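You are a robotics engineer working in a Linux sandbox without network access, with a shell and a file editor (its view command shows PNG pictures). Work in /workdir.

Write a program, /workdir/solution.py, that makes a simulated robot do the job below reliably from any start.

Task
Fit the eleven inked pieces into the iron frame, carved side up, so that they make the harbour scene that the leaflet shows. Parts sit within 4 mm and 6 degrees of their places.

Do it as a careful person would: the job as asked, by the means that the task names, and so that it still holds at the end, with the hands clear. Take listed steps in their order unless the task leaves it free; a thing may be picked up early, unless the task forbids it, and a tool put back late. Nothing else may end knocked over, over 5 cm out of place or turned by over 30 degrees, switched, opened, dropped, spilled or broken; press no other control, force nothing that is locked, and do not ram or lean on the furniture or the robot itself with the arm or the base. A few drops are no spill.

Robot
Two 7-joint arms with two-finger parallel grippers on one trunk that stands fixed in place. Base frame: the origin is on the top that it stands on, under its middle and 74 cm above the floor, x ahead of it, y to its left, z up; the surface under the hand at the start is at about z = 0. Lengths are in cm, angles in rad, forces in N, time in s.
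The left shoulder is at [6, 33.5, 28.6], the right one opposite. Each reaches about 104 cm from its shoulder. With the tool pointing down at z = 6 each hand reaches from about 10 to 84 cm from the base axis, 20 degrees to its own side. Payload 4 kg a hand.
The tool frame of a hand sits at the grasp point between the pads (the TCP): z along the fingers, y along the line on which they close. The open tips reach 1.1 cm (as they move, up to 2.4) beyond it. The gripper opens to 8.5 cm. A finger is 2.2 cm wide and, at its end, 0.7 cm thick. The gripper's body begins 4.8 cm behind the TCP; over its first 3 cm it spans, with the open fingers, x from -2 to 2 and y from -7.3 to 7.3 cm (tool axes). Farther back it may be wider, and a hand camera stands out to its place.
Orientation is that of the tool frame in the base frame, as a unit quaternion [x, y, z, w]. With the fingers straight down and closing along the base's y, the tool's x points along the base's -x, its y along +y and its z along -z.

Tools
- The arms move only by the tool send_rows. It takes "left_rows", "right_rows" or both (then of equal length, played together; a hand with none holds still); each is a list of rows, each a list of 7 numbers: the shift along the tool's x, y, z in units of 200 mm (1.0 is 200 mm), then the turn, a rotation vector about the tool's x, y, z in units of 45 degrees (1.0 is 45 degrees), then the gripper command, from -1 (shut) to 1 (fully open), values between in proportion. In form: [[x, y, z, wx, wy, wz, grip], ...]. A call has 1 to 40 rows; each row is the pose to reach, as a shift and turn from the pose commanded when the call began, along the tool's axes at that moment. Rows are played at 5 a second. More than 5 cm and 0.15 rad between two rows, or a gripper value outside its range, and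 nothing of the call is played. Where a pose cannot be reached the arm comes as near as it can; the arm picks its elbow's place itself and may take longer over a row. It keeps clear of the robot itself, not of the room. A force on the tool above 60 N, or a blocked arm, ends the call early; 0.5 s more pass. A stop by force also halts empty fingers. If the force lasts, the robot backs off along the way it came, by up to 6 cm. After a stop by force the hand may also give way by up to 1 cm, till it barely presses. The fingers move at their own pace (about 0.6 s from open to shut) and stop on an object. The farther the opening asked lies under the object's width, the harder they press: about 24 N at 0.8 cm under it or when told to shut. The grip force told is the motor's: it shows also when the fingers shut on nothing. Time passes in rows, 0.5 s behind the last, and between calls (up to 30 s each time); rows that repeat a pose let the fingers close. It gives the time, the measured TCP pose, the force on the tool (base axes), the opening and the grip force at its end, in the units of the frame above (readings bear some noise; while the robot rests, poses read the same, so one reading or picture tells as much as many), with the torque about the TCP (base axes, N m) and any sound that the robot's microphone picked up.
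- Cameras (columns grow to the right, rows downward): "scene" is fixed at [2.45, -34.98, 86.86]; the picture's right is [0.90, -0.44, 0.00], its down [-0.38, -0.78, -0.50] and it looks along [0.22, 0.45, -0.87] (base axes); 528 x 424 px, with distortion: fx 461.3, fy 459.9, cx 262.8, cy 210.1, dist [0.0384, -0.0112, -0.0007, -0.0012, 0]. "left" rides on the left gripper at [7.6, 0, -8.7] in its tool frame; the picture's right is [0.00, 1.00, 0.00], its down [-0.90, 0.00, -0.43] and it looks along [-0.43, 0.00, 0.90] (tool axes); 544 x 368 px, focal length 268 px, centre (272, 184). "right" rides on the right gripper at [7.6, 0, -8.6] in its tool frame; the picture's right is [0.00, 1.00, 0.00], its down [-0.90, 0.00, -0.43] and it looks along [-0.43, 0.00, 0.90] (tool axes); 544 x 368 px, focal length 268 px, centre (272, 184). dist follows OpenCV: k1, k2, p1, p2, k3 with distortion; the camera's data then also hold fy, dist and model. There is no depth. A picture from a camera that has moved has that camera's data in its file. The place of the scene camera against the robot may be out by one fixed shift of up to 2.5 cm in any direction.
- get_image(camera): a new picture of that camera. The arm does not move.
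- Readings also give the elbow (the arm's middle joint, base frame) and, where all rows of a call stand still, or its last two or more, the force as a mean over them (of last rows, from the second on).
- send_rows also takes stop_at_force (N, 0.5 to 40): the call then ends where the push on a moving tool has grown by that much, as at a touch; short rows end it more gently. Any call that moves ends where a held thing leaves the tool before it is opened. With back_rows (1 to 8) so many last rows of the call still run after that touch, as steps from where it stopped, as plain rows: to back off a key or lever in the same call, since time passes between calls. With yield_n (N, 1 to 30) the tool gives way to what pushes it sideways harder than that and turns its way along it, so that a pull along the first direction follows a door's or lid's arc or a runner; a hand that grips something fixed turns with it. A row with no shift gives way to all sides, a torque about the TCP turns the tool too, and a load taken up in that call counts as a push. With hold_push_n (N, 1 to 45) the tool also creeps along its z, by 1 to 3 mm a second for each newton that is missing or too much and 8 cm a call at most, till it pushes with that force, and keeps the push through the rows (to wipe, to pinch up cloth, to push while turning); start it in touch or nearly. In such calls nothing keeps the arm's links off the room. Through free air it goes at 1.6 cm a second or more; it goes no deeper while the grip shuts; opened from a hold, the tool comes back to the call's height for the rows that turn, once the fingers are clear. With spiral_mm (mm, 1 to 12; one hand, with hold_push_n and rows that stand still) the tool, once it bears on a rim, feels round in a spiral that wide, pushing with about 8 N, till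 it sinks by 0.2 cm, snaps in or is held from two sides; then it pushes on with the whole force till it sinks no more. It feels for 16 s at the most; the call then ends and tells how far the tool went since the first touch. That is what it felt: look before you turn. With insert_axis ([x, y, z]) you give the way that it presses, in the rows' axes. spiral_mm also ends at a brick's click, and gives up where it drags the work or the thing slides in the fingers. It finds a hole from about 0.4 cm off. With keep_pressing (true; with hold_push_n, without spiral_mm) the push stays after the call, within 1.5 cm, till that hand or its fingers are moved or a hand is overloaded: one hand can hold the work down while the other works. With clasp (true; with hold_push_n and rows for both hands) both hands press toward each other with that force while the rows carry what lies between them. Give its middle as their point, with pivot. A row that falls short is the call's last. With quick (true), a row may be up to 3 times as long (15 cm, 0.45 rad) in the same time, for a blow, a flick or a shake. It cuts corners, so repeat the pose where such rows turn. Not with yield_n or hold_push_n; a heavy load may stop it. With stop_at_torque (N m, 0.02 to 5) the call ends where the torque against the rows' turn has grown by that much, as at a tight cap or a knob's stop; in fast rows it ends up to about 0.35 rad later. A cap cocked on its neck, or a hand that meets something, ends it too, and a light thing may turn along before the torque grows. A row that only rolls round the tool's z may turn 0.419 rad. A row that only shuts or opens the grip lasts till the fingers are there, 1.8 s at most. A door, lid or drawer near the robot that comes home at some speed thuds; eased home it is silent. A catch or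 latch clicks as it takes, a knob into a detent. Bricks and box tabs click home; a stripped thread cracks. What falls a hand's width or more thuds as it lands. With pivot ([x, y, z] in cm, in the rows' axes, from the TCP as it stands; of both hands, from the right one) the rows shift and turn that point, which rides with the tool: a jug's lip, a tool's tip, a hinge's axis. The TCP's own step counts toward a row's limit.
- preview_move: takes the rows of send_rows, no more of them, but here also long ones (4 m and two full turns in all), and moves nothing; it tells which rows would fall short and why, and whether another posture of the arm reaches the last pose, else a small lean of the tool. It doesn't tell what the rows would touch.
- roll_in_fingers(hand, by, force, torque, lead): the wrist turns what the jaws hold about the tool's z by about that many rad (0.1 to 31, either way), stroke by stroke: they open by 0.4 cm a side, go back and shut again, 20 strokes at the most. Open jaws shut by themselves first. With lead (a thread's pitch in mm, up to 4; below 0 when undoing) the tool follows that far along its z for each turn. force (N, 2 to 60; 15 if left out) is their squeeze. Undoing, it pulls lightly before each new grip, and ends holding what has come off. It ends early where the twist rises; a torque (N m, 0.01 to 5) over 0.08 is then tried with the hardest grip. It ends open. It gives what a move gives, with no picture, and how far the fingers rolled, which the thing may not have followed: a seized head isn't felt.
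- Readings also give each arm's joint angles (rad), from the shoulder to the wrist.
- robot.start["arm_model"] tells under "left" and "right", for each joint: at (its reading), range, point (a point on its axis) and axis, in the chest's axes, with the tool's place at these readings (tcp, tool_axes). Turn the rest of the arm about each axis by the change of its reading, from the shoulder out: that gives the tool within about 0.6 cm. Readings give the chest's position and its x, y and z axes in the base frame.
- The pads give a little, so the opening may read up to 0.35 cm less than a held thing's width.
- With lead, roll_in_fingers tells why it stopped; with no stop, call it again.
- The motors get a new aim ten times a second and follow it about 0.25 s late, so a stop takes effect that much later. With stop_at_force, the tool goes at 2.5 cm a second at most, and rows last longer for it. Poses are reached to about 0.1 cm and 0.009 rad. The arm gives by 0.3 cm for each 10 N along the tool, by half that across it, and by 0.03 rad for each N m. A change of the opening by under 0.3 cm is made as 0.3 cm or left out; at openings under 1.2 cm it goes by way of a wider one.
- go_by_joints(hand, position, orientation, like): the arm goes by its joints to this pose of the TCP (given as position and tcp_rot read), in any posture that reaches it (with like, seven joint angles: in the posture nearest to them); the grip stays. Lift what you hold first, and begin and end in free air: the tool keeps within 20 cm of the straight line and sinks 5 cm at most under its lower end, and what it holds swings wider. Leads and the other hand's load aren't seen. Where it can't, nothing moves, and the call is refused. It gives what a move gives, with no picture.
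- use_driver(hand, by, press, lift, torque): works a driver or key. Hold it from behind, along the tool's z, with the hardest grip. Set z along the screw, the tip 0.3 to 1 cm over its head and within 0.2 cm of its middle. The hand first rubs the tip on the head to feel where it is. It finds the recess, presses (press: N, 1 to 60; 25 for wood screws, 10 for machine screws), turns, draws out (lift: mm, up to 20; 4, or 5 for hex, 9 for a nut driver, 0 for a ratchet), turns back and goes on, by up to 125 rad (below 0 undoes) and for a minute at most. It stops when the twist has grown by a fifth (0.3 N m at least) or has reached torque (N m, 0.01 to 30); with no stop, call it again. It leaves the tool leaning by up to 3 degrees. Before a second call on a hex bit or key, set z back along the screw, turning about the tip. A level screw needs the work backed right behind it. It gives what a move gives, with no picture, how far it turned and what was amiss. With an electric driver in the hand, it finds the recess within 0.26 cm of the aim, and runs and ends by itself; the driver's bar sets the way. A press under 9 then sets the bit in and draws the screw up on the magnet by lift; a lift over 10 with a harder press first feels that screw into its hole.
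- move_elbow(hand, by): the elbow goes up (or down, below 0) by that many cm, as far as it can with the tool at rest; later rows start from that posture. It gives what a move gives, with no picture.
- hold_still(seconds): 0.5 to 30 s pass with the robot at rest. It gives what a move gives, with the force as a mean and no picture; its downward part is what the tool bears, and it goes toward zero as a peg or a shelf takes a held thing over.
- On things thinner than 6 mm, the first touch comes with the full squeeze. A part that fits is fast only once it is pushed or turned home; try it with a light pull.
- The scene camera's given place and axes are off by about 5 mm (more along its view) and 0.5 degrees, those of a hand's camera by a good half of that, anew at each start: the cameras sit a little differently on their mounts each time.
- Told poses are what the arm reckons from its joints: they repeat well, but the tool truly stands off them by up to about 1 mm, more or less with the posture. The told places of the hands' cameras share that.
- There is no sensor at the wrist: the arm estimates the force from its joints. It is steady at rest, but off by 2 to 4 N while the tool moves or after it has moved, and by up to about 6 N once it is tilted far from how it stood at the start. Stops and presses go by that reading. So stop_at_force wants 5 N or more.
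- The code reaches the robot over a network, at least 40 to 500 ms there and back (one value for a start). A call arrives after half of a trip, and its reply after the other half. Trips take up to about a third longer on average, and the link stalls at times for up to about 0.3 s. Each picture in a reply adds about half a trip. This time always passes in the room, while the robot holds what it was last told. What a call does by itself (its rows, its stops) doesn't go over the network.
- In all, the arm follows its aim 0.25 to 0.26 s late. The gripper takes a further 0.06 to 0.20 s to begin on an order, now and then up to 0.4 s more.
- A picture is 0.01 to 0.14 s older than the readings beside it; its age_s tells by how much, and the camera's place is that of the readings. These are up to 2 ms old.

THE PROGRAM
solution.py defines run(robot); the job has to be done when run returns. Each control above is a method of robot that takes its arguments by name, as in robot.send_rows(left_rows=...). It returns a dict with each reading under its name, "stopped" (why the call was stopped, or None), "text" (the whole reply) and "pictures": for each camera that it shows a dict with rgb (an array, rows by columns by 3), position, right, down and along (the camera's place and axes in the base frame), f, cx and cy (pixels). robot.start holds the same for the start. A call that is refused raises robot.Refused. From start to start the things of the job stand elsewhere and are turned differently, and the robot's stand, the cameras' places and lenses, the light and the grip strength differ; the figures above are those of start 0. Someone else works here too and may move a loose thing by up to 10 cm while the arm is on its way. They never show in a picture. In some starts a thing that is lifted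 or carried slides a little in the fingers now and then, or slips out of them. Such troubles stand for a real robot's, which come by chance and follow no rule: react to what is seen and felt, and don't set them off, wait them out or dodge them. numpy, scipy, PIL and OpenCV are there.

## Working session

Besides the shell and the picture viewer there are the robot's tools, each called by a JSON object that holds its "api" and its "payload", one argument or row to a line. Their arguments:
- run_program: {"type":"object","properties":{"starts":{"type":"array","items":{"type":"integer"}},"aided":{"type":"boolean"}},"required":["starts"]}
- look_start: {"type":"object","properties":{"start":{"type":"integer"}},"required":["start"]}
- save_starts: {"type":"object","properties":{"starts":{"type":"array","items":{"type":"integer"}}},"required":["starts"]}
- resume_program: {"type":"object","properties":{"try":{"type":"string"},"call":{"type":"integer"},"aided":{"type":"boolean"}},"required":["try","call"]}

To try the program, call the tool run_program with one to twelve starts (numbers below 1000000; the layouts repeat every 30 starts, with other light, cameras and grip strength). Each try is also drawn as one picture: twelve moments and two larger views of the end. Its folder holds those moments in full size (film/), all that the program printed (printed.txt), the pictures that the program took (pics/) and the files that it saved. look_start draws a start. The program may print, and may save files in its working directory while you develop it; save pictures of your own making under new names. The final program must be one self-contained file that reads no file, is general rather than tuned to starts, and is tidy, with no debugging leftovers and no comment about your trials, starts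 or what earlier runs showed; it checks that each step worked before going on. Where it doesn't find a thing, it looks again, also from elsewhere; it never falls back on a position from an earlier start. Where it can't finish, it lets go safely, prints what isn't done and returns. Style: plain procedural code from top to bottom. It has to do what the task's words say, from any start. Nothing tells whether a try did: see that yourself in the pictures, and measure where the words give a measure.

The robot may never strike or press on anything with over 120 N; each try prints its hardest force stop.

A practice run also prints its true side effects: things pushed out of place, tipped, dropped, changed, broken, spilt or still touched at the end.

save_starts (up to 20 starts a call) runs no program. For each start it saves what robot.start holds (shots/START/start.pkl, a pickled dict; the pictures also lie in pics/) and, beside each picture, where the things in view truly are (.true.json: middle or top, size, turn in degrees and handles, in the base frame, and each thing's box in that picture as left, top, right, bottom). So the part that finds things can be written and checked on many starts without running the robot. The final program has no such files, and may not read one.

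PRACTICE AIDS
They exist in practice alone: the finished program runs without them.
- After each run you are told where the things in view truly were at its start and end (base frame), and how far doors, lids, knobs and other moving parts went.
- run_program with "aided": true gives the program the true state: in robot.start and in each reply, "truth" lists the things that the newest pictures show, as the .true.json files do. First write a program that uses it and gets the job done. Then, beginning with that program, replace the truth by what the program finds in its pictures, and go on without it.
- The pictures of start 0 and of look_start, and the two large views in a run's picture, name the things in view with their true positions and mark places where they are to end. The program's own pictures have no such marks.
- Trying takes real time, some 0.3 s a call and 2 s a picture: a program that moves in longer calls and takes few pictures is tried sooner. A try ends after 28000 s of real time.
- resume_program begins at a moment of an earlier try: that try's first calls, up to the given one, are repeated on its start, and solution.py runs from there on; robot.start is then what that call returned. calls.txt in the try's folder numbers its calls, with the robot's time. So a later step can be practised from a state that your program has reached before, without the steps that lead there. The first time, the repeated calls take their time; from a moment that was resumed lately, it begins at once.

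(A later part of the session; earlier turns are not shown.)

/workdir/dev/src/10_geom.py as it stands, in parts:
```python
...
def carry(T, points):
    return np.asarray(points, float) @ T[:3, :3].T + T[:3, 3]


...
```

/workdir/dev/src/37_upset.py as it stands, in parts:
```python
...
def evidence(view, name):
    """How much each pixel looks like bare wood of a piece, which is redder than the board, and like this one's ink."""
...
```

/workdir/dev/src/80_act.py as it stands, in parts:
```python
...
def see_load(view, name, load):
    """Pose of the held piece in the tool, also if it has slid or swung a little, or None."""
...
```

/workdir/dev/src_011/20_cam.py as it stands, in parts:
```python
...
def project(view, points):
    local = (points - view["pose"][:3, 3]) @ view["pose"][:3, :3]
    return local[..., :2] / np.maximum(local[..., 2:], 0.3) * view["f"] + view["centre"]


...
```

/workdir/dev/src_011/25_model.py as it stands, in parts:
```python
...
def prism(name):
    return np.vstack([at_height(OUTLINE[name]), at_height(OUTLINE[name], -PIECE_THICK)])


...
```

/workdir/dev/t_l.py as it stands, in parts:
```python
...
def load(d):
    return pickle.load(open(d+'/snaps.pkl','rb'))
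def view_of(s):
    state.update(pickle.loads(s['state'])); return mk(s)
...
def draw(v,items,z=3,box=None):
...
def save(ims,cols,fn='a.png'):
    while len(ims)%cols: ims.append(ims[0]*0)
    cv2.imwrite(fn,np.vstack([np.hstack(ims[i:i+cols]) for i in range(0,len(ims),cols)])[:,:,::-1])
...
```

```bash
cd /workdir/runs; for s in 7 0; do echo == $s; grep -v "picture\|nudge\|fit_frame\|see_load\|search_room\|calibrate\|survey" 012_start$s/log.txt | sed 's/  */ /g; s/False/F/g; s/True/T/g' | cut -c1-150 | head -130; done
```

```text
== 7
 165.9 best_grasp cloud <34.90 -10.60 3.00 h27.4 s0.0> 0 -> (right (F, 0, (1.2, 36, 0, 1.6)))
 206.3 see_piece view cloud -> T <34.83 -10.64 3.00 h27.4 s0.0> true ([34.9, -10.6, 2.0], 27.0, 0)
 206.3 pick right cloud (F, 0, (1.2, 36, 0, 1.6))
 213.2 pick -> <0.00 0.03 1.18 h179.7 s-36.2> 
 227.1 UPSET cloud 90 [32.76 18.05 5.5 ]
 238.4 fit_in cloud
 238.4 look_for cloud right
 239.8 see_piece view cloud -> F 
 267.0 wood_spots [8] cloud -> ([32. 16.8 2.2] [16. 62.8 2.2]) 
 267.0 inspect cloud [32. 16.8 2.2]
 305.6 travel left <30.93 18.65 11.00 h120.0 s-20.0> -> F 
 313.6 search_solid (view view view) cloud [32. 16.8 2.2] -> <31.72 16.87 0.90 h-108.5 s0.0> 
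 313.6 inspect -> T 
 313.6 look_for -> T 
 313.6 best_grasp cloud <31.72 16.87 0.90 h-108.5 s0.0> 0 -> (left (T, 0, (1.2, 48, 0, 1.6)))
 313.6 travel left <30.25 12.46 7.11 h71.5 s-48.0> -> F 
 313.6 best_grasp cloud <31.72 16.87 0.90 h-108.5 s0.0> 1 -> (right (T, 0, (1.2, 48, 0, 1.6)))
 313.6 travel left <32.00 42.00 26.00 h-90.0 s0.0> -> F 
 313.6 best_grasp cloud <31.72 16.87 0.90 h-108.5 s0.0> 2 -> (left (T, 180, (1.2, -24, 0, 1.6)))
 313.6 travel left <30.95 14.54 8.65 h-108.5 s-24.0> -> F 
 313.6 best_grasp cloud <31.72 16.87 0.90 h-108.5 s0.0> 3 -> (right (T, 180, (1.2, -24, 0, 1.6)))
 313.6 travel left <32.00 42.00 26.00 h-90.0 s0.0> -> F 
 313.6 best_grasp cloud <31.72 16.87 0.90 h-108.5 s0.0> 4 -> (left (T, 0, (1.2, 60, 0, 1.6)))
 313.6 travel left <30.00 11.71 5.97 h71.5 s-60.0> -> F 
 313.6 best_grasp cloud <31.72 16.87 0.90 h-108.5 s0.0> 5 -> (left (T, 0, (1.2, 0, 0, 1.6)))
 313.6 travel left <31.78 17.05 9.01 h71.5 s0.0> -> F 
 313.6 best_grasp cloud <31.72 16.87 0.90 h-108.5 s0.0> 6 -> (right (T, 0, (1.2, 0, 0, 1.6)))
 313.6 travel left <32.00 42.00 26.00 h-90.0 s0.0> -> F 
 313.6 best_grasp cloud <31.72 16.87 0.90 h-108.5 s0.0> 7 -> (left (T, 0, (1.2, 12, 0, 1.6)))
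 313.6 travel left <31.36 15.77 8.99 h71.5 s-12.0> -> F 
 313.6 best_grasp cloud <31.72 16.87 0.90 h-108.5 s0.0> 8 -> (right (T, 0, (1.2, 12, 0, 1.6)))
 313.6 travel left <32.00 42.00 26.00 h-90.0 s0.0> -> F 
 313.6 best_grasp cloud <31.72 16.87 0.90 h-108.5 s0.0> 9 -> (left (T, 180, (1.2, 0, 0, 1.6)))
 313.6 travel left <31.78 17.05 9.01 h-108.5 s0.0> -> F 
 313.6 best_grasp cloud <31.72 16.87 0.90 h-108.5 s0.0> 10 -> (right (T, 180, (1.2, 0, 0, 1.6)))
 313.6 travel left <32.00 42.00 26.00 h-90.0 s0.0> -> F 
 313.6 best_grasp cloud <31.72 16.87 0.90 h-108.5 s0.0> 11 -> (right (T, 180, (1.2, -24, 12, 1.6)))
 313.6 travel left <32.00 42.00 26.00 h-90.0 s0.0> -> F 
 313.6 best_grasp cloud <31.72 16.87 0.90 h-108.5 s0.0> 12 -> (right (T, 0, (1.2, -12, 0, 1.6)))
 313.6 travel left <24.00 60.00 26.00 h-90.0 s0.0> -> F 
 313.6 travel left <32.00 42.00 26.00 h-90.0 s0.0> -> F 
 313.6 best_grasp cloud <31.72 16.87 0.90 h-108.5 s0.0> 13 -> (left (T, 0, (1.2, -12, 0, 1.6)))
 313.6 travel left <32.21 18.34 8.99 h71.5 s-12.0> -> F 
 313.6 fit_in -> F 
 313.6 check_scene
 313.6 travel left <32.00 42.00 26.00 h-90.0 s0.0> -> F 
 313.6 travel left <32.00 42.00 26.00 h-90.0 s0.0> -> F 
 313.6 travel left <32.00 42.00 26.00 h-90.0 s0.0> -> F 
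 313.6 travel left <32.00 42.00 26.00 h-90.0 s0.0> -> F 
 313.6 travel left <32.00 42.00 26.00 h-90.0 s0.0> -> F 
 313.6 travel left <32.00 42.00 26.00 h-90.0 s0.0> -> F 
 313.6 travel left <32.00 42.00 26.00 h-90.0 s0.0> -> F 
 313.6 travel left <32.00 42.00 26.00 h-90.0 s0.0> -> F 
 313.6 travel left <32.00 42.00 26.00 h-90.0 s0.0> -> F 
 313.6 check_scene -> () 
 313.6 fit_in cloud
 313.6 best_grasp cloud <31.72 16.87 0.90 h-108.5 s0.0> 0 -> (left (T, 0, (1.2, 48, 0, 1.6)))
 313.6 travel left <30.25 12.46 7.11 h71.5 s-48.0> -> F 
 313.6 best_grasp cloud <31.72 16.87 0.90 h-108.5 s0.0> 1 -> (right (T, 0, (1.2, 48, 0, 1.6)))
 313.6 travel left <32.00 42.00 26.00 h-90.0 s0.0> -> F 
 313.6 best_grasp cloud <31.72 16.87 0.90 h-108.5 s0.0> 2 -> (left (T, 180, (1.2, -24, 0, 1.6)))
 313.6 travel left <30.95 14.54 8.65 h-108.5 s-24.0> -> F 
 313.6 best_grasp cloud <31.72 16.87 0.90 h-108.5 s0.0> 3 -> (right (T, 180, (1.2, -24, 0, 1.6)))
 313.6 travel left <32.00 42.00 26.00 h-90.0 s0.0> -> F 
 313.6 best_grasp cloud <31.72 16.87 0.90 h-108.5 s0.0> 4 -> (left (T, 0, (1.2, 60, 0, 1.6)))
 313.6 travel left <30.00 11.71 5.97 h71.5 s-60.0> -> F 
 313.6 best_grasp cloud <31.72 16.87 0.90 h-108.5 s0.0> 5 -> (left (T, 0, (1.2, 0, 0, 1.6)))
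 313.6 travel left <31.78 17.05 9.01 h71.5 s0.0> -> F 
 313.6 best_grasp cloud <31.72 16.87 0.90 h-108.5 s0.0> 6 -> (right (T, 0, (1.2, 0, 0, 1.6)))
 313.6 travel left <32.00 42.00 26.00 h-90.0 s0.0> -> F 
 313.6 best_grasp cloud <31.72 16.87 0.90 h-108.5 s0.0> 7 -> (left (T, 0, (1.2, 12, 0, 1.6)))
 313.6 travel left <31.36 15.77 8.99 h71.5 s-12.0> -> F 
 313.6 best_grasp cloud <31.72 16.87 0.90 h-108.5 s0.0> 8 -> (right (T, 0, (1.2, 12, 0, 1.6)))
 313.6 travel left <32.00 42.00 26.00 h-90.0 s0.0> -> F 
 313.6 best_grasp cloud <31.72 16.87 0.90 h-108.5 s0.0> 9 -> (left (T, 180, (1.2, 0, 0, 1.6)))
 313.6 travel left <31.78 17.05 9.01 h-108.5 s0.0> -> F 
 313.6 best_grasp cloud <31.72 16.87 0.90 h-108.5 s0.0> 10 -> (right (T, 180, (1.2, 0, 0, 1.6)))
 313.6 travel left <32.00 42.00 26.00 h-90.0 s0.0> -> F 
 313.6 best_grasp cloud <31.72 16.87 0.90 h-108.5 s0.0> 11 -> (right (T, 180, (1.2, -24, 12, 1.6)))
 313.6 travel left <32.00 42.00 26.00 h-90.0 s0.0> -> F 
 313.6 best_grasp cloud <31.72 16.87 0.90 h-108.5 s0.0> 12 -> (right (T, 0, (1.2, -12, 0, 1.6)))
 313.6 travel left <24.00 60.00 26.00 h-90.0 s0.0> -> F 
 313.6 travel left <32.00 42.00 26.00 h-90.0 s0.0> -> F 
 313.6 best_grasp cloud <31.72 16.87 0.90 h-108.5 s0.0> 13 -> (left (T, 0, (1.2, -12, 0, 1.6)))
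 313.6 travel left <32.21 18.34 8.99 h71.5 s-12.0> -> F 
 313.6 fit_in -> F 
 313.6 check_scene
 313.6 travel left <32.00 42.00 26.00 h-90.0 s0.0> -> F 
 313.6 travel left <32.00 42.00 26.00 h-90.0 s0.0> -> F 
 313.6 travel left <32.00 42.00 26.00 h-90.0 s0.0> -> F 
 313.6 travel left <32.00 42.00 26.00 h-90.0 s0.0> -> F 
 313.6 travel left <32.00 42.00 26.00 h-90.0 s0.0> -> F 
 313.6 travel left <32.00 42.00 26.00 h-90.0 s0.0> -> F 
 313.6 travel left <32.00 42.00 26.00 h-90.0 s0.0> -> F 
 313.6 travel left <32.00 42.00 26.00 h-90.0 s0.0> -> F 
 313.6 travel left <32.00 42.00 26.00 h-90.0 s0.0> -> F 
 313.6 check_scene -> () 
 313.6 fit_in cloud
 313.6 best_grasp cloud <31.72 16.87 0.90 h-108.5 s0.0> 0 -> (left (T, 0, (1.2, 48, 0, 1.6)))
 313.6 travel left <30.25 12.46 7.11 h71.5 s-48.0> -> F 
 313.6 best_grasp cloud <31.72 16.87 0.90 h-108.5 s0.0> 1 -> (right (T, 0, (1.2, 48, 0, 1.6)))
 313.6 travel left <32.00 42.00 26.00 h-90.0 s0.0> -> F 
 313.6 best_grasp cloud <31.72 16.87 0.90 h-108.5 s0.0> 2 -> (left (T, 180, (1.2, -24, 0, 1.6)))
 313.6 travel left <30.95 14.54 8.65 h-108.5 s-24.0> -> F 
 313.6 best_grasp cloud <31.72 16.87 0.90 h-108.5 s0.0> 3 -> (right (T, 180, (1.2, -24, 0, 1.6)))
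 313.6 travel left <32.00 42.00 26.00 h-90.0 s0.0> -> F 
 313.6 best_grasp cloud <31.72 16.87 0.90 h-108.5 s0.0> 4 -> (left (T, 0, (1.2, 60, 0, 1.6)))
 313.6 travel left <30.00 11.71 5.97 h71.5 s-60.0> -> F 
 313.6 best_grasp cloud <31.72 16.87 0.90 h-108.5 s0.0> 5 -> (left (T, 0, (1.2, 0, 0, 1.6)))
 313.6 travel left <31.78 17.05 9.01 h71.5 s0.0> -> F 
 313.6 best_grasp cloud <31.72 16.87 0.90 h-108.5 s0.0> 6 -> (right (T, 0, (1.2, 0, 0, 1.6)))
 313.6 travel left <32.00 42.00 26.00 h-90.0 s0.0> -> F 
 313.6 best_grasp cloud <31.72 16.87 0.90 h-108.5 s0.0> 7 -> (left (T, 0, (1.2, 12, 0, 1.6)))
 313.6 travel left <31.36 15.77 8.99 h71.5 s-12.0> -> F 
 313.6 best_grasp cloud <31.72 16.87 0.90 h-108.5 s0.0> 8 -> (right (T, 0, (1.2, 12, 0, 1.6)))
 313.6 travel left <32.00 42.00 26.00 h-90.0 s0.0> -> F 
 313.6 best_grasp cloud <31.72 16.87 0.90 h-108.5 s0.0> 9 -> (left (T, 180, (1.2, 0, 0, 1.6)))
 313.6 travel left <31.78 17.05 9.01 h-108.5 s0.0> -> F 
 313.6 best_grasp cloud <31.72 16.87 0.90 h-108.5 s0.0> 10 -> (right (T, 180, (1.2, 0, 0, 1.6)))
 313.6 travel left <32.00 42.00 26.00 h-90.0 s0.0> -> F 
 313.6 best_grasp cloud <31.72 16.87 0.90 h-108.5 s0.0> 11 -> (right (T, 180, (1.2, -24, 12, 1.6)))
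 313.6 travel left <32.00 42.00 26.00 h-90.0 s0.0> -> F 
 313.6 best_grasp cloud <31.72 16.87 0.90 h-108.5 s0.0> 12 -> (right (T, 0, (1.2, -12, 0, 1.6)))
 313.6 travel left <24.00 60.00 26.00 h-90.0 s0.0> -> F 
 313.6 travel left <32.00 42.00 26.00 h-90.0 s0.0> -> F 
 313.6 best_grasp cloud <31.72 16.87 0.90 h-108.5 s0.0> 13 -> (left (T, 0, (1.2, -12, 0, 1.6)))
 313.6 travel left <32.21 18.34 8.99 h71.5 s-12.0> -> F 
 313.6 fit_in -> F 
 313.6 check_scene
 313.6 travel left <32.00 42.00 26.00 h-90.0 s0.0> -> F 
== 0
 146.7 best_grasp cloud <48.28 1.26 3.00 h22.3 s0.0> 0 -> (left (F, 180, (1.2, 36, 0, 1.6)))
 188.7 see_piece view cloud -> T <48.07 1.08 3.00 h22.2 s0.0> true ([48.1, 1.1, 2.0], 22.0, 0)
 188.7 pick left cloud (F, 180, (1.2, 36, 0, 1.6))
 196.6 pick -> <0.27 0.01 1.45 h0.2 s-35.8> 
 196.6 UPSET cloud 135 [39.63 13.79 2.2 ]
 214.4 fit_in cloud
 214.4 look_for cloud right
 215.9 see_piece view cloud -> F 
 230.1 look_for -> T 
 230.1 best_grasp cloud <46.27 -0.22 3.00 h23.5 s0.0> 0 -> (right (F, 0, (0.7, 0, 0, 1.4)))
 238.4 see_piece view cloud -> T <46.18 -0.14 3.00 h23.6 s0.0> true ([46.1, -0.2, 2.0], 24.0, 0)
 238.4 pick right cloud (F, 0, (0.7, 0, 0, 1.4))
 247.3 pick -> <-0.26 -0.00 1.48 h179.9 s-0.1> 
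 247.3 place right cloud <-0.26 -0.00 1.48 h179.9 s-0.1>
 263.5 place -> T 
 263.5 see_piece view cloud -> T <39.29 15.07 3.40 h-89.8 s0.0> true ([39.2, 15.1, 2.4], -90.0, 0) OFF <-0.05 0.05 -0.00 h0.2 s0.0>
 263.5 fit_in -> T 
 263.5 best_grasp gull <19.39 22.38 2.10 h-48.4 s0.0> 0 -> (right (F, 0, (1.2, 36, 0, 1.6)))
 274.4 see_piece view gull -> T <19.42 22.40 2.10 h-48.8 s0.0> true ([19.4, 22.4, 1.1], -49.0, 0)
 274.4 pick right gull (F, 0, (1.2, 36, 0, 1.6))
 282.6 pick -> <0.21 0.03 1.34 h-179.9 s-35.8> 
 282.6 UPSET gull 135 [34.66 6.51 2.2 ]
 291.9 fit_in gull
 291.9 look_for gull right
 293.4 see_piece view gull -> F 
 325.9 look_for -> T 
 325.9 best_grasp gull <19.78 20.79 2.10 h-28.4 s0.0> 0 -> (right (F, 0, (0.7, 0, 0, 1.4)))
 338.9 see_piece view gull -> T <19.77 20.85 2.10 h-28.8 s0.0> true ([19.7, 20.9, 1.1], -29.0, 0)
 338.9 pick right gull (F, 0, (0.7, 0, 0, 1.4))
 347.3 pick -> <0.01 0.02 1.53 h-179.8 s-0.2> 
 347.3 place right gull <0.01 0.02 1.53 h-179.8 s-0.2>
 359.0 place -> T 
 359.0 see_piece view gull -> T <39.27 11.23 3.40 h-90.2 s0.0> true ([39.3, 11.3, 2.4], -90.0, 0) OFF <-0.08 0.05 -0.03 h-0.2 s0.1>
 359.0 fit_in -> T 
 359.0 best_grasp sun <24.00 -8.64 3.00 h-146.1 s0.0> 0 -> (left (F, 180, (1.2, 36, 0, 1.6)))
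 370.6 see_piece view sun -> T <24.02 -8.49 3.00 h-146.1 s0.0> true ([23.9, -8.6, 2.0], -146.0, 0)
 370.6 pick left sun (F, 180, (1.2, 36, 0, 1.6))
 378.6 pick -> <0.24 -0.06 1.41 h0.2 s-36.1> 
 378.6 UPSET sun 135 [ 31.16 -12.56 9.5 ]
 387.2 fit_in sun
 387.2 look_for sun right
 390.4 see_piece view sun -> F 
 404.4 look_for -> T 
 404.4 best_grasp sun <25.67 -7.85 3.00 h-149.5 s0.0> 0 -> (left (F, 180, (0.7, 0, 0, 1.4)))
 412.9 see_piece view sun -> T <25.74 -7.76 3.00 h-149.2 s0.0> true ([25.6, -7.8, 2.0], -150.0, 0)
 412.9 pick left sun (F, 180, (0.7, 0, 0, 1.4))
 421.3 pick -> <0.12 0.04 1.49 h-0.3 s-0.1> 
 421.3 place left sun <0.12 0.04 1.49 h-0.3 s-0.1>
 432.7 place -> T 
 432.7 see_piece view sun -> T <39.27 6.72 3.40 h-89.3 s0.0> true ([39.2, 6.7, 2.4], -90.0, 0) OFF <0.10 0.04 -0.02 h0.4 s0.1>
 432.7 fit_in -> T 
 432.7 best_grasp ray <39.20 36.38 3.00 h50.7 s0.0> 0 -> (left (F, 0, (1.2, 36, 0, 1.6)))
 441.5 see_piece view ray -> T <39.11 36.42 3.00 h50.6 s0.0> true ([39.0, 36.3, 2.0], 50.0, 0)
 441.5 pick left ray (F, 0, (1.2, 36, 0, 1.6))
 449.6 pick -> <0.39 -0.04 1.45 h179.9 s-35.8> 
 449.6 UPSET ray 135 [25.98 29.56 9.5 ]
 458.2 fit_in ray
 458.2 look_for ray right
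 459.7 see_piece view ray -> F 
 490.1 look_for -> T 
 490.1 best_grasp ray <40.40 37.96 3.00 h50.8 s0.0> 0 -> (left (F, 180, (0.7, 0, 0, 1.4)))
 504.2 MOVED wave <36.87 45.34 2.69 h-135.4 s13.7> <37.00 45.26 2.71 h-135.9 s11.8> ([37.0, 45.0, 1.6], -136.0, 11)
 504.2 see_piece view ray -> T <40.28 37.88 3.00 h50.7 s0.0> true ([40.2, 37.9, 2.0], 50.0, 0)
 504.2 pick left ray (F, 180, (0.7, 0, 0, 1.4))
 512.9 pick -> <-0.33 0.03 1.53 h-0.2 s-0.2> 
 512.9 place left ray <-0.33 0.03 1.53 h-0.2 s-0.2>
 527.1 place -> T 
 527.1 see_piece view ray -> T <39.29 2.96 3.40 h-89.7 s0.0> true ([39.2, 2.9, 2.4], -90.0, 0) OFF <0.08 0.05 -0.01 h0.0 s0.1>
 527.1 fit_in -> T 
 527.1 best_grasp hill <26.95 32.87 3.00 h137.7 s0.0> 0 -> (right (F, 180, (1.2, 36, 0, 1.6)))
 539.7 see_piece view hill -> T <26.85 32.88 3.00 h137.5 s0.0> true ([26.8, 32.9, 2.0], 138.0, 0)
 539.7 pick right hill (F, 180, (1.2, 36, 0, 1.6))
 547.8 pick -> <0.36 0.02 1.44 h-0.1 s-36.1> 
 549.4 REFUSED go_by_joints it found no way there; nothing moved
 551.2 REFUSED go_by_joints it found no way there; nothing moved
 553.0 REFUSED go_by_joints it found no way there; nothing moved
 553.0 travel right <37.28 -5.88 6.63 h-94.2 s-54.0> (hill <0.36 0.02 1.44 h-0.1 s-36.1>) -> F 
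 561.9 UPSET hill 90 [ 44.13 -10.23 5.5 ]
 570.6 fit_in hill
 570.6 look_for hill right
 572.1 see_piece view hill -> F 
 585.8 look_for -> T 
 585.8 best_grasp hill <41.79 -11.84 3.00 h68.3 s0.0> 0 -> None
 585.8 fit_in -> F 
 585.8 check_scene
 596.0 see_piece view cloud -> T <39.28 15.18 3.40 h-89.9 s0.0> true ([39.2, 15.1, 2.4], -90.0, 0) OFF <-0.10 0.03 -0.01 h0.1 s0.1>
 596.0 see_piece view gull -> T <39.29 11.27 3.40 h-90.0 s0.0> true ([39.3, 11.3, 2.4], -90.0, 0) OFF <-0.10 0.04 -0.02 h-0.0 s0.1>
 596.0 see_piece view sun -> T <39.26 6.63 3.40 h-89.8 s0.0> true ([39.2, 6.7, 2.4], -90.0, 0) OFF <0.14 0.01 -0.02 h0.2 s0.1>
 596.0 see_piece view ray -> T <39.29 2.80 3.40 h-90.2 s0.0> true ([39.2, 2.9, 2.4], -90.0, 0) OFF <0.16 0.03 -0.02 h-0.3 s0.1>
 596.0 see_piece view hill -> T <41.74 -12.06 3.00 h68.1 s0.0> true ([41.7, -11.8, 2.0], 69.0, 0)
 596.0 see_piece view boat -> F 
 596.0 see_piece view tower -> T <37.15 24.40 3.00 h-11.2 s0.0> true ([37.1, 24.3, 2.0], -12.0, 0)
 596.0 see_piece view reed -> T <44.85 -7.37 3.00 h-38.3 s0.0> true ([44.7, -7.2, 2.0], -38.0, 0)
 596.0 see_piece view wave -> F 
 596.0 see_piece view fish -> F 
 596.0 see_piece view pebble -> F 
 607.4 see_piece view hill -> F 
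 607.4 see_piece view boat -> F 
 607.4 see_piece view tower -> F 
 607.4 see_piece view reed -> F 
 607.4 see_piece view wave -> F 
 607.4 see_piece view fish -> F 
 607.4 see_piece view pebble -> T <47.96 16.43 3.00 h59.6 s0.0> true ([47.8, 16.3, 2.0], 60.0, 0)
 625.7 see_piece view hill -> F 
 625.7 see_piece view boat -> F 
 625.7 see_piece view tower -> F 
 625.7 see_piece view reed -> F 
 625.7 see_piece view wave -> F 
 625.7 see_piece view fish -> F 
 625.7 see_piece view pebble -> T <48.01 16.36 3.00 h59.6 s0.0> true ([47.8, 16.3, 2.0], 60.0, 0)
 625.7 check_scene -> (cloud gull sun ray) 
 625.7 fit_in hill
 625.7 look_for hill right
 635.0 see_piece view hill -> T <41.81 -12.05 3.00 h68.3 s0.0> true ([41.7, -11.8, 2.0], 69.0, 0)
 635.0 look_for -> T 
 635.0 best_grasp hill <41.81 -12.05 3.00 h68.3 s0.0> 0 -> (right (F, 180, (0.7, 0, 0, 1.4)))
 640.1 see_piece view hill -> T <41.66 -11.88 3.00 h68.3 s0.0> true ([41.7, -11.8, 2.0], 69.0, 0)
 640.1 pick right hill (F, 180, (0.7, 0, 0, 1.4))
 642.3 STOP call 254 send_rows stopped in row 6 (right hand): the force on the tool changed by as much as was asked; the commanded pose now lies on th
 644.6 glide right <41.57 -12.11 4.51 h68.3 s-0.0> -> F 
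 646.2 pick -> None 
 646.2 see_piece view hill -> T <41.68 -11.89 3.00 h68.4 s0.0> true ([41.7, -11.8, 2.0], 69.0, 0)
 646.2 best_grasp hill <41.68 -11.89 3.00 h68.4 s0.0> 1 -> (left (F, 0, (0.7, 0, 0, 1.4)))
 658.4 see_piece view hill -> T <41.71 -11.76 3.00 h68.7 s0.0> true ([41.7, -11.8, 2.0], 69.0, 0)
 658.4 pick left hill (F, 0, (0.7, 0, 0, 1.4))
 662.6 glide left <41.62 -11.99 4.51 h-111.3 s-0.0> -> F 
 664.4 glide left <41.75 -12.04 7.89 h-111.0 s-0.5> <41.62 -11.99 9.51 h-111.3 s-0.0> -> F 
 664.4 pick -> None 
 664.4 see_piece view hill -> T <41.72 -11.78 3.00 h68.7 s0.0> true ([41.7, -11.8, 2.0], 69.0, 0)
 664.4 best_grasp hill <41.72 -11.78 3.00 h68.7 s0.0> 2 -> (left (F, 180, (0.7, 0, 0, 1.4)))
```

```bash
cd /workdir/dev; cat > lg.sh <<'EOF'
# usage: lg.sh run from to [width] : compact log between two robot times
awk -v a=$2 -v b=$3 '$1+0>=a && $1+0<=b' ../runs/$1/log.txt | grep -v "picture\|nudge [rl]\|nudge -> F\|fit_frame\|see_load.*delta\|search_room\|calibrate\|survey\|pick [rl]\|pick -> <\|place [rl]" | sed 's/  */ /g; s/False/F/g; s/True/T/g; s/, /,/g; s/see_piece view/see/; s/stopped.*hand): //' | cut -c1-${4:-120} | uniq
EOF
sh lg.sh 012_start5 0 2000 105 | grep -v "see .* -> F\|fit_in\|look_for" | head -90; grep -n "305.6\|313.6" ../runs/012_start7/log.txt | head -6 | cut -c1-150
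```

```text
 157.2 best_grasp cloud <42.97 1.57 3.00 h-157.0 s0.0> 0 -> (left (F,0,(1.2,36,0,1.6)))
 198.4 see cloud -> T <42.70 1.55 3.00 h-156.8 s0.0> true ([42.8,1.6,2.0],-157.0,0)
 207.0 REFUSED go_by_joints it found no way there; nothing moved
 208.5 REFUSED go_by_joints it found no way there; nothing moved
 208.5 travel left <32.37 29.15 6.14 h96.8 s-54.0> (cloud <-0.02 0.01 1.11 h179.7 s-35.6>) -> F 
 217.5 UPSET cloud 90 [32.15 23.57 5.5 ]
 253.4 best_grasp cloud <32.40 21.22 3.00 h-100.4 s0.0> 0 -> (left (F,180,(0.7,0,0,1.4)))
 260.6 see cloud -> T <32.42 21.33 3.00 h-100.5 s0.0> true ([32.4,21.4,2.0],-101.0,0)
 276.2 place -> T 
 276.2 see cloud -> T <33.78 14.61 3.40 h-90.4 s0.0> true ([33.8,14.7,2.4],-91.0,0) OFF <0.06 0.05 -0.01 
 276.2 best_grasp gull <20.61 26.67 3.00 h-8.3 s0.0> 0 -> (right (F,0,(1.2,36,0,1.6)))
 287.3 MOVED hill <22.60 35.63 3.00 h5.6 s0.0> <22.71 35.93 3.00 h5.8 s0.0> ([22.7,35.8,2.0],6.0,0)
 287.3 see gull -> T <20.80 26.81 3.00 h-8.1 s0.0> true ([20.8,26.8,2.0],-8.0,0)
 293.6 UPSET gull 135 [34.55 23.88 9.5 ]
 332.3 best_grasp gull <22.52 26.43 3.00 h-15.0 s0.0> 0 -> (right (F,0,(0.7,0,0,1.4)))
 344.0 see gull -> T <22.80 26.53 3.00 h-14.8 s0.0> true ([22.6,26.5,2.0],-15.0,0)
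 361.5 place -> T 
 361.5 see gull -> T <33.85 10.95 3.40 h-90.5 s0.0> true ([33.8,11.0,2.4],-90.0,0) OFF <-0.09 0.03 -0.02 
 361.5 best_grasp sun <14.02 3.50 2.10 h42.6 s0.0> 0 -> (right (F,0,(1.2,36,0,1.6)))
 370.5 see sun -> T <14.26 3.60 2.10 h42.7 s0.0> true ([14.2,3.6,1.1],43.0,0)
 376.9 UPSET sun 135 [ 28.07 -12.34 9.5 ]
 398.2 best_grasp sun <15.02 4.44 2.50 h52.7 s11.2> 0 -> (right (F,180,(0.7,0,0,1.4)))
 398.2 travel right <14.02 3.45 8.86 h52.7 s-11.2> -> F 
 398.2 best_grasp sun <15.02 4.44 2.50 h52.7 s11.2> 1 -> (right (F,180,(0.44999999999999996,0,0,1.4)))
 398.2 travel right <13.99 3.42 9.11 h52.7 s-11.2> -> F 
 398.2 best_grasp sun <15.02 4.44 2.50 h52.7 s11.2> 2 -> (left (F,180,(0.7,0,0,1.4)))
 398.2 travel left <14.02 3.45 8.86 h52.7 s-11.2> -> F 
 398.2 best_grasp sun <15.02 4.44 2.50 h52.7 s11.2> 3 -> (left (F,180,(0.44999999999999996,0,0,1.4)))
 398.2 travel left <13.99 3.42 9.11 h52.7 s-11.2> -> F 
 398.2 best_grasp sun <15.02 4.44 2.50 h52.7 s11.2> 4 -> (right (F,180,(0.7,0,0,0.8)))
 398.2 travel right <14.02 3.45 8.86 h52.7 s-11.2> -> F 
 398.2 best_grasp sun <15.02 4.44 2.50 h52.7 s11.2> 5 -> (left (F,180,(0.7,0,0,0.8)))
 398.2 travel left <14.02 3.45 8.86 h52.7 s-11.2> -> F 
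 398.2 best_grasp sun <15.02 4.44 2.50 h52.7 s11.2> 6 -> (right (F,180,(1.2,-12,0,1.6)))
 413.9 see sun -> T <15.17 4.48 2.53 h52.3 s11.9> true ([15.3,4.7,1.5],52.0,12)
 420.1 set_down right sun <0.09 0.02 1.11 h0.3 s-11.7>
 428.2 set_down -> None 
 428.2 see sun -> T <22.01 -7.34 3.00 h52.4 s0.0> true ([22.0,-7.3,2.0],52.0,0)
 428.2 best_grasp sun <22.01 -7.34 3.00 h52.4 s0.0> 0 -> (right (F,180,(0.7,0,0,1.4)))
 431.1 see sun -> T <22.02 -7.30 3.00 h52.4 s0.0> true ([22.0,-7.3,2.0],52.0,0)
 452.4 place -> T 
 452.4 see sun -> T <33.77 6.54 3.40 h-90.6 s0.0> true ([33.7,6.5,2.4],-91.0,0) OFF <-0.03 -0.04 -0.01 h-
 452.4 best_grasp ray <42.26 35.75 3.00 h86.4 s0.0> 0 -> (left (F,0,(1.2,36,0,1.6)))
 469.6 see ray -> T <42.27 35.86 3.00 h86.3 s0.0> true ([42.2,35.9,2.0],86.0,0)
 475.9 UPSET ray 135 [25.48 13.78 2.2 ]
 510.4 best_grasp ray <42.72 38.00 3.00 h100.4 s0.0> 0 -> (left (F,180,(0.7,0,0,1.4)))
 525.9 see ray -> T <42.64 38.00 3.00 h100.3 s0.0> true ([42.7,38.2,2.0],100.0,0)
 540.7 STOP call 238 send_rows the force on the tool changed by as much as was asked; the commanded pose 
 544.3 glide left <33.41 2.02 6.03 h-90.3 s-0.7> <33.66 2.37 6.03 h-90.3 s-0.7> <33.66 2.37 5.03 h-90.3 s
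 545.4 place -> F 
 545.4 set_down left ray <-0.35 -0.05 1.45 h0.1 s-0.4>
 552.9 set_down -> None 
 552.9 see ray -> T <27.98 -7.25 3.00 h-90.2 s0.0> true ([28.0,-7.2,2.0],-90.0,0)
 552.9 best_grasp ray <27.98 -7.25 3.00 h-90.2 s0.0> 0 -> (left (F,180,(0.7,0,0,1.4)))
 555.0 see ray -> T <27.97 -7.22 3.00 h-90.3 s0.0> true ([28.0,-7.2,2.0],-90.0,0)
 569.9 place -> T 
 569.9 see ray -> T <33.66 2.60 3.40 h-90.2 s0.0> true ([33.8,2.6,2.4],-90.0,0) OFF <0.02 0.01 -0.01 h0.1
 569.9 best_grasp hill <22.80 35.93 3.00 h5.7 s0.0> 0 -> (left (F,0,(1.2,36,0,1.6)))
 583.8 see hill -> T <22.78 35.65 3.00 h5.6 s0.0> true ([22.7,35.8,2.0],6.0,0)
 591.3 REFUSED go_by_joints it found no way there; nothing moved
 592.6 REFUSED go_by_joints it found no way there; nothing moved
 594.0 REFUSED go_by_joints it found no way there; nothing moved
 594.0 travel left <20.46 18.38 6.17 h19.4 s-54.0> (hill <-0.00 -0.02 1.15 h179.9 s-36.0>) -> F 
 594.0 REFUSED go_by_joints it found no way there; nothing moved
 594.0 travel left <37.55 27.31 6.17 h90.8 s-54.0> (hill <-0.00 -0.02 1.15 h179.9 s-36.0>) -> F 
 606.3 UPSET hill 90 [24.13 -2.17 5.5 ]
 640.8 wood_spots [8] hill -> () 
 688.2 wood_spots [8] hill -> () 
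 735.4 wood_spots [8] hill -> ([25.2 -2.4 2.2]) 
 735.4 inspect hill [25.2 -2.4 2.2]
 767.4 travel right <24.13 -4.25 11.00 h-120.0 s-20.0> -> F 
 774.8 search_solid (view view view) hill [25.2 -2.4 2.2] -> None 
 774.8 inspect -> F 
 774.8 check_scene
 785.9 see cloud -> T <33.85 14.94 3.40 h-90.3 s0.0> true ([33.8,14.9,2.4],-90.0,0) OFF <-0.11 -0.01 -0.0
 785.9 see gull -> T <33.87 11.04 3.40 h-90.3 s0.0> true ([33.8,11.0,2.4],-90.0,0) OFF <-0.11 0.02 -0.02 
 785.9 see sun -> T <33.79 6.48 3.40 h-90.5 s0.0> true ([33.7,6.5,2.4],-91.0,0) OFF <0.05 -0.04 -0.01 h-0
 785.9 see ray -> T <33.83 2.57 3.39 h-90.4 s0.0> true ([33.8,2.6,2.4],-90.0,0) OFF <0.15 0.01 -0.00 h-0.
 785.9 see reed -> T <36.61 -9.10 3.00 h157.4 s0.0> true ([36.5,-9.0,2.0],157.0,0)
 798.1 see pebble -> T <43.57 13.09 3.00 h145.5 s0.0> true ([43.4,13.0,2.0],146.0,0)
 814.3 see pebble -> T <43.57 13.03 3.00 h145.5 s0.0> true ([43.4,13.0,2.0],146.0,0)
 814.3 check_scene -> (cloud gull sun ray) 
 845.5 wood_spots [8] hill -> () 
 894.4 wood_spots [8] hill -> () 
 940.7 wood_spots [8] hill -> ([25.2 -2.4 2.2]) 
 940.7 inspect hill [25.2 -2.4 2.2]
 973.6 travel right <24.13 -4.25 11.00 h-120.0 s-20.0> -> F 
 981.0 search_solid (view view view) hill [25.2 -2.4 2.2] -> None 
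 981.0 inspect -> F 
 981.0 check_scene
48: 305.6        #79 picture 31 left
49: 305.6        travel left <30.93 18.65 11.00 h120.0 s-20.0> -> False 
50: 313.6        #81 picture 32 left
51: 313.6        search_solid (view view view) cloud [32.  16.8  2.2] -> <31.72 16.87 0.90 h-108.5 s0.0> 
52: 313.6      inspect -> True 
53: 313.6    look_for -> True 
```

```bash
cd /workdir/dev; awk '$1+0>=606 && $1+0<=775' ../runs/012_start5/log.txt | grep -o "picture.*" | tr '\n' ';'; cat > t_u2.py <<'EOF'
from t_l import *
import re
def idx(run,a,b): return [int(l.split()[3]) for l in open(f'../runs/{run}/log.txt') if ' picture ' in l and a<=float(l.split()[0])<=b]
def box(v,im,n,T,c=(0,255,0)):
    p=np.round(project(v,carry(T,prism(n)))*16).astype(np.int32)
    cv2.polylines(im,[p[:4]],True,(255,255,0),1,cv2.LINE_AA,4); cv2.polylines(im,[p[4:]],True,c,1,cv2.LINE_AA,4); return im
def ev(v,n): return np.dstack([(evidence(v,n)+1)*127,np.zeros((368,544))]).astype('uint8')
if __name__=='__main__':
    S=load('../runs/012_start5'); I=idx('012_start5',736,775); V=[view_of(S[i]) for i in I]
    print([t for t in S[I[0]]['truth'] if 'hill' in t['name']])
    save([draw(v,[],1) for v in V]+[ev(v,'hill') for v in V],3)
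EOF
python t_u2.py
```

```text
picture 83 right;picture 84 right;picture 85 right;picture 86 right;picture 87 right;picture 88 left;picture 89 left;picture 90 left;picture 91 left;picture 92 right;picture 93 right;picture 94 right;picture 95 right;picture 96 left;picture 97 left;picture 98 left;picture 99 left;picture 100 right;picture 101 right;picture 102 right;picture 103 right;picture 104 left;picture 105 left;picture 106 left;picture 107 left;picture 108 right;picture 109 right;picture 110 right;[{'name': 'hill piece', 'centre': [24.7, -2.8, 3.9], 'size': [5.9, 4.1, 2.1], 'yaw': -177.0, 'tilt': 90, 'foot_top_z': [0.9, 6.8]}]
```

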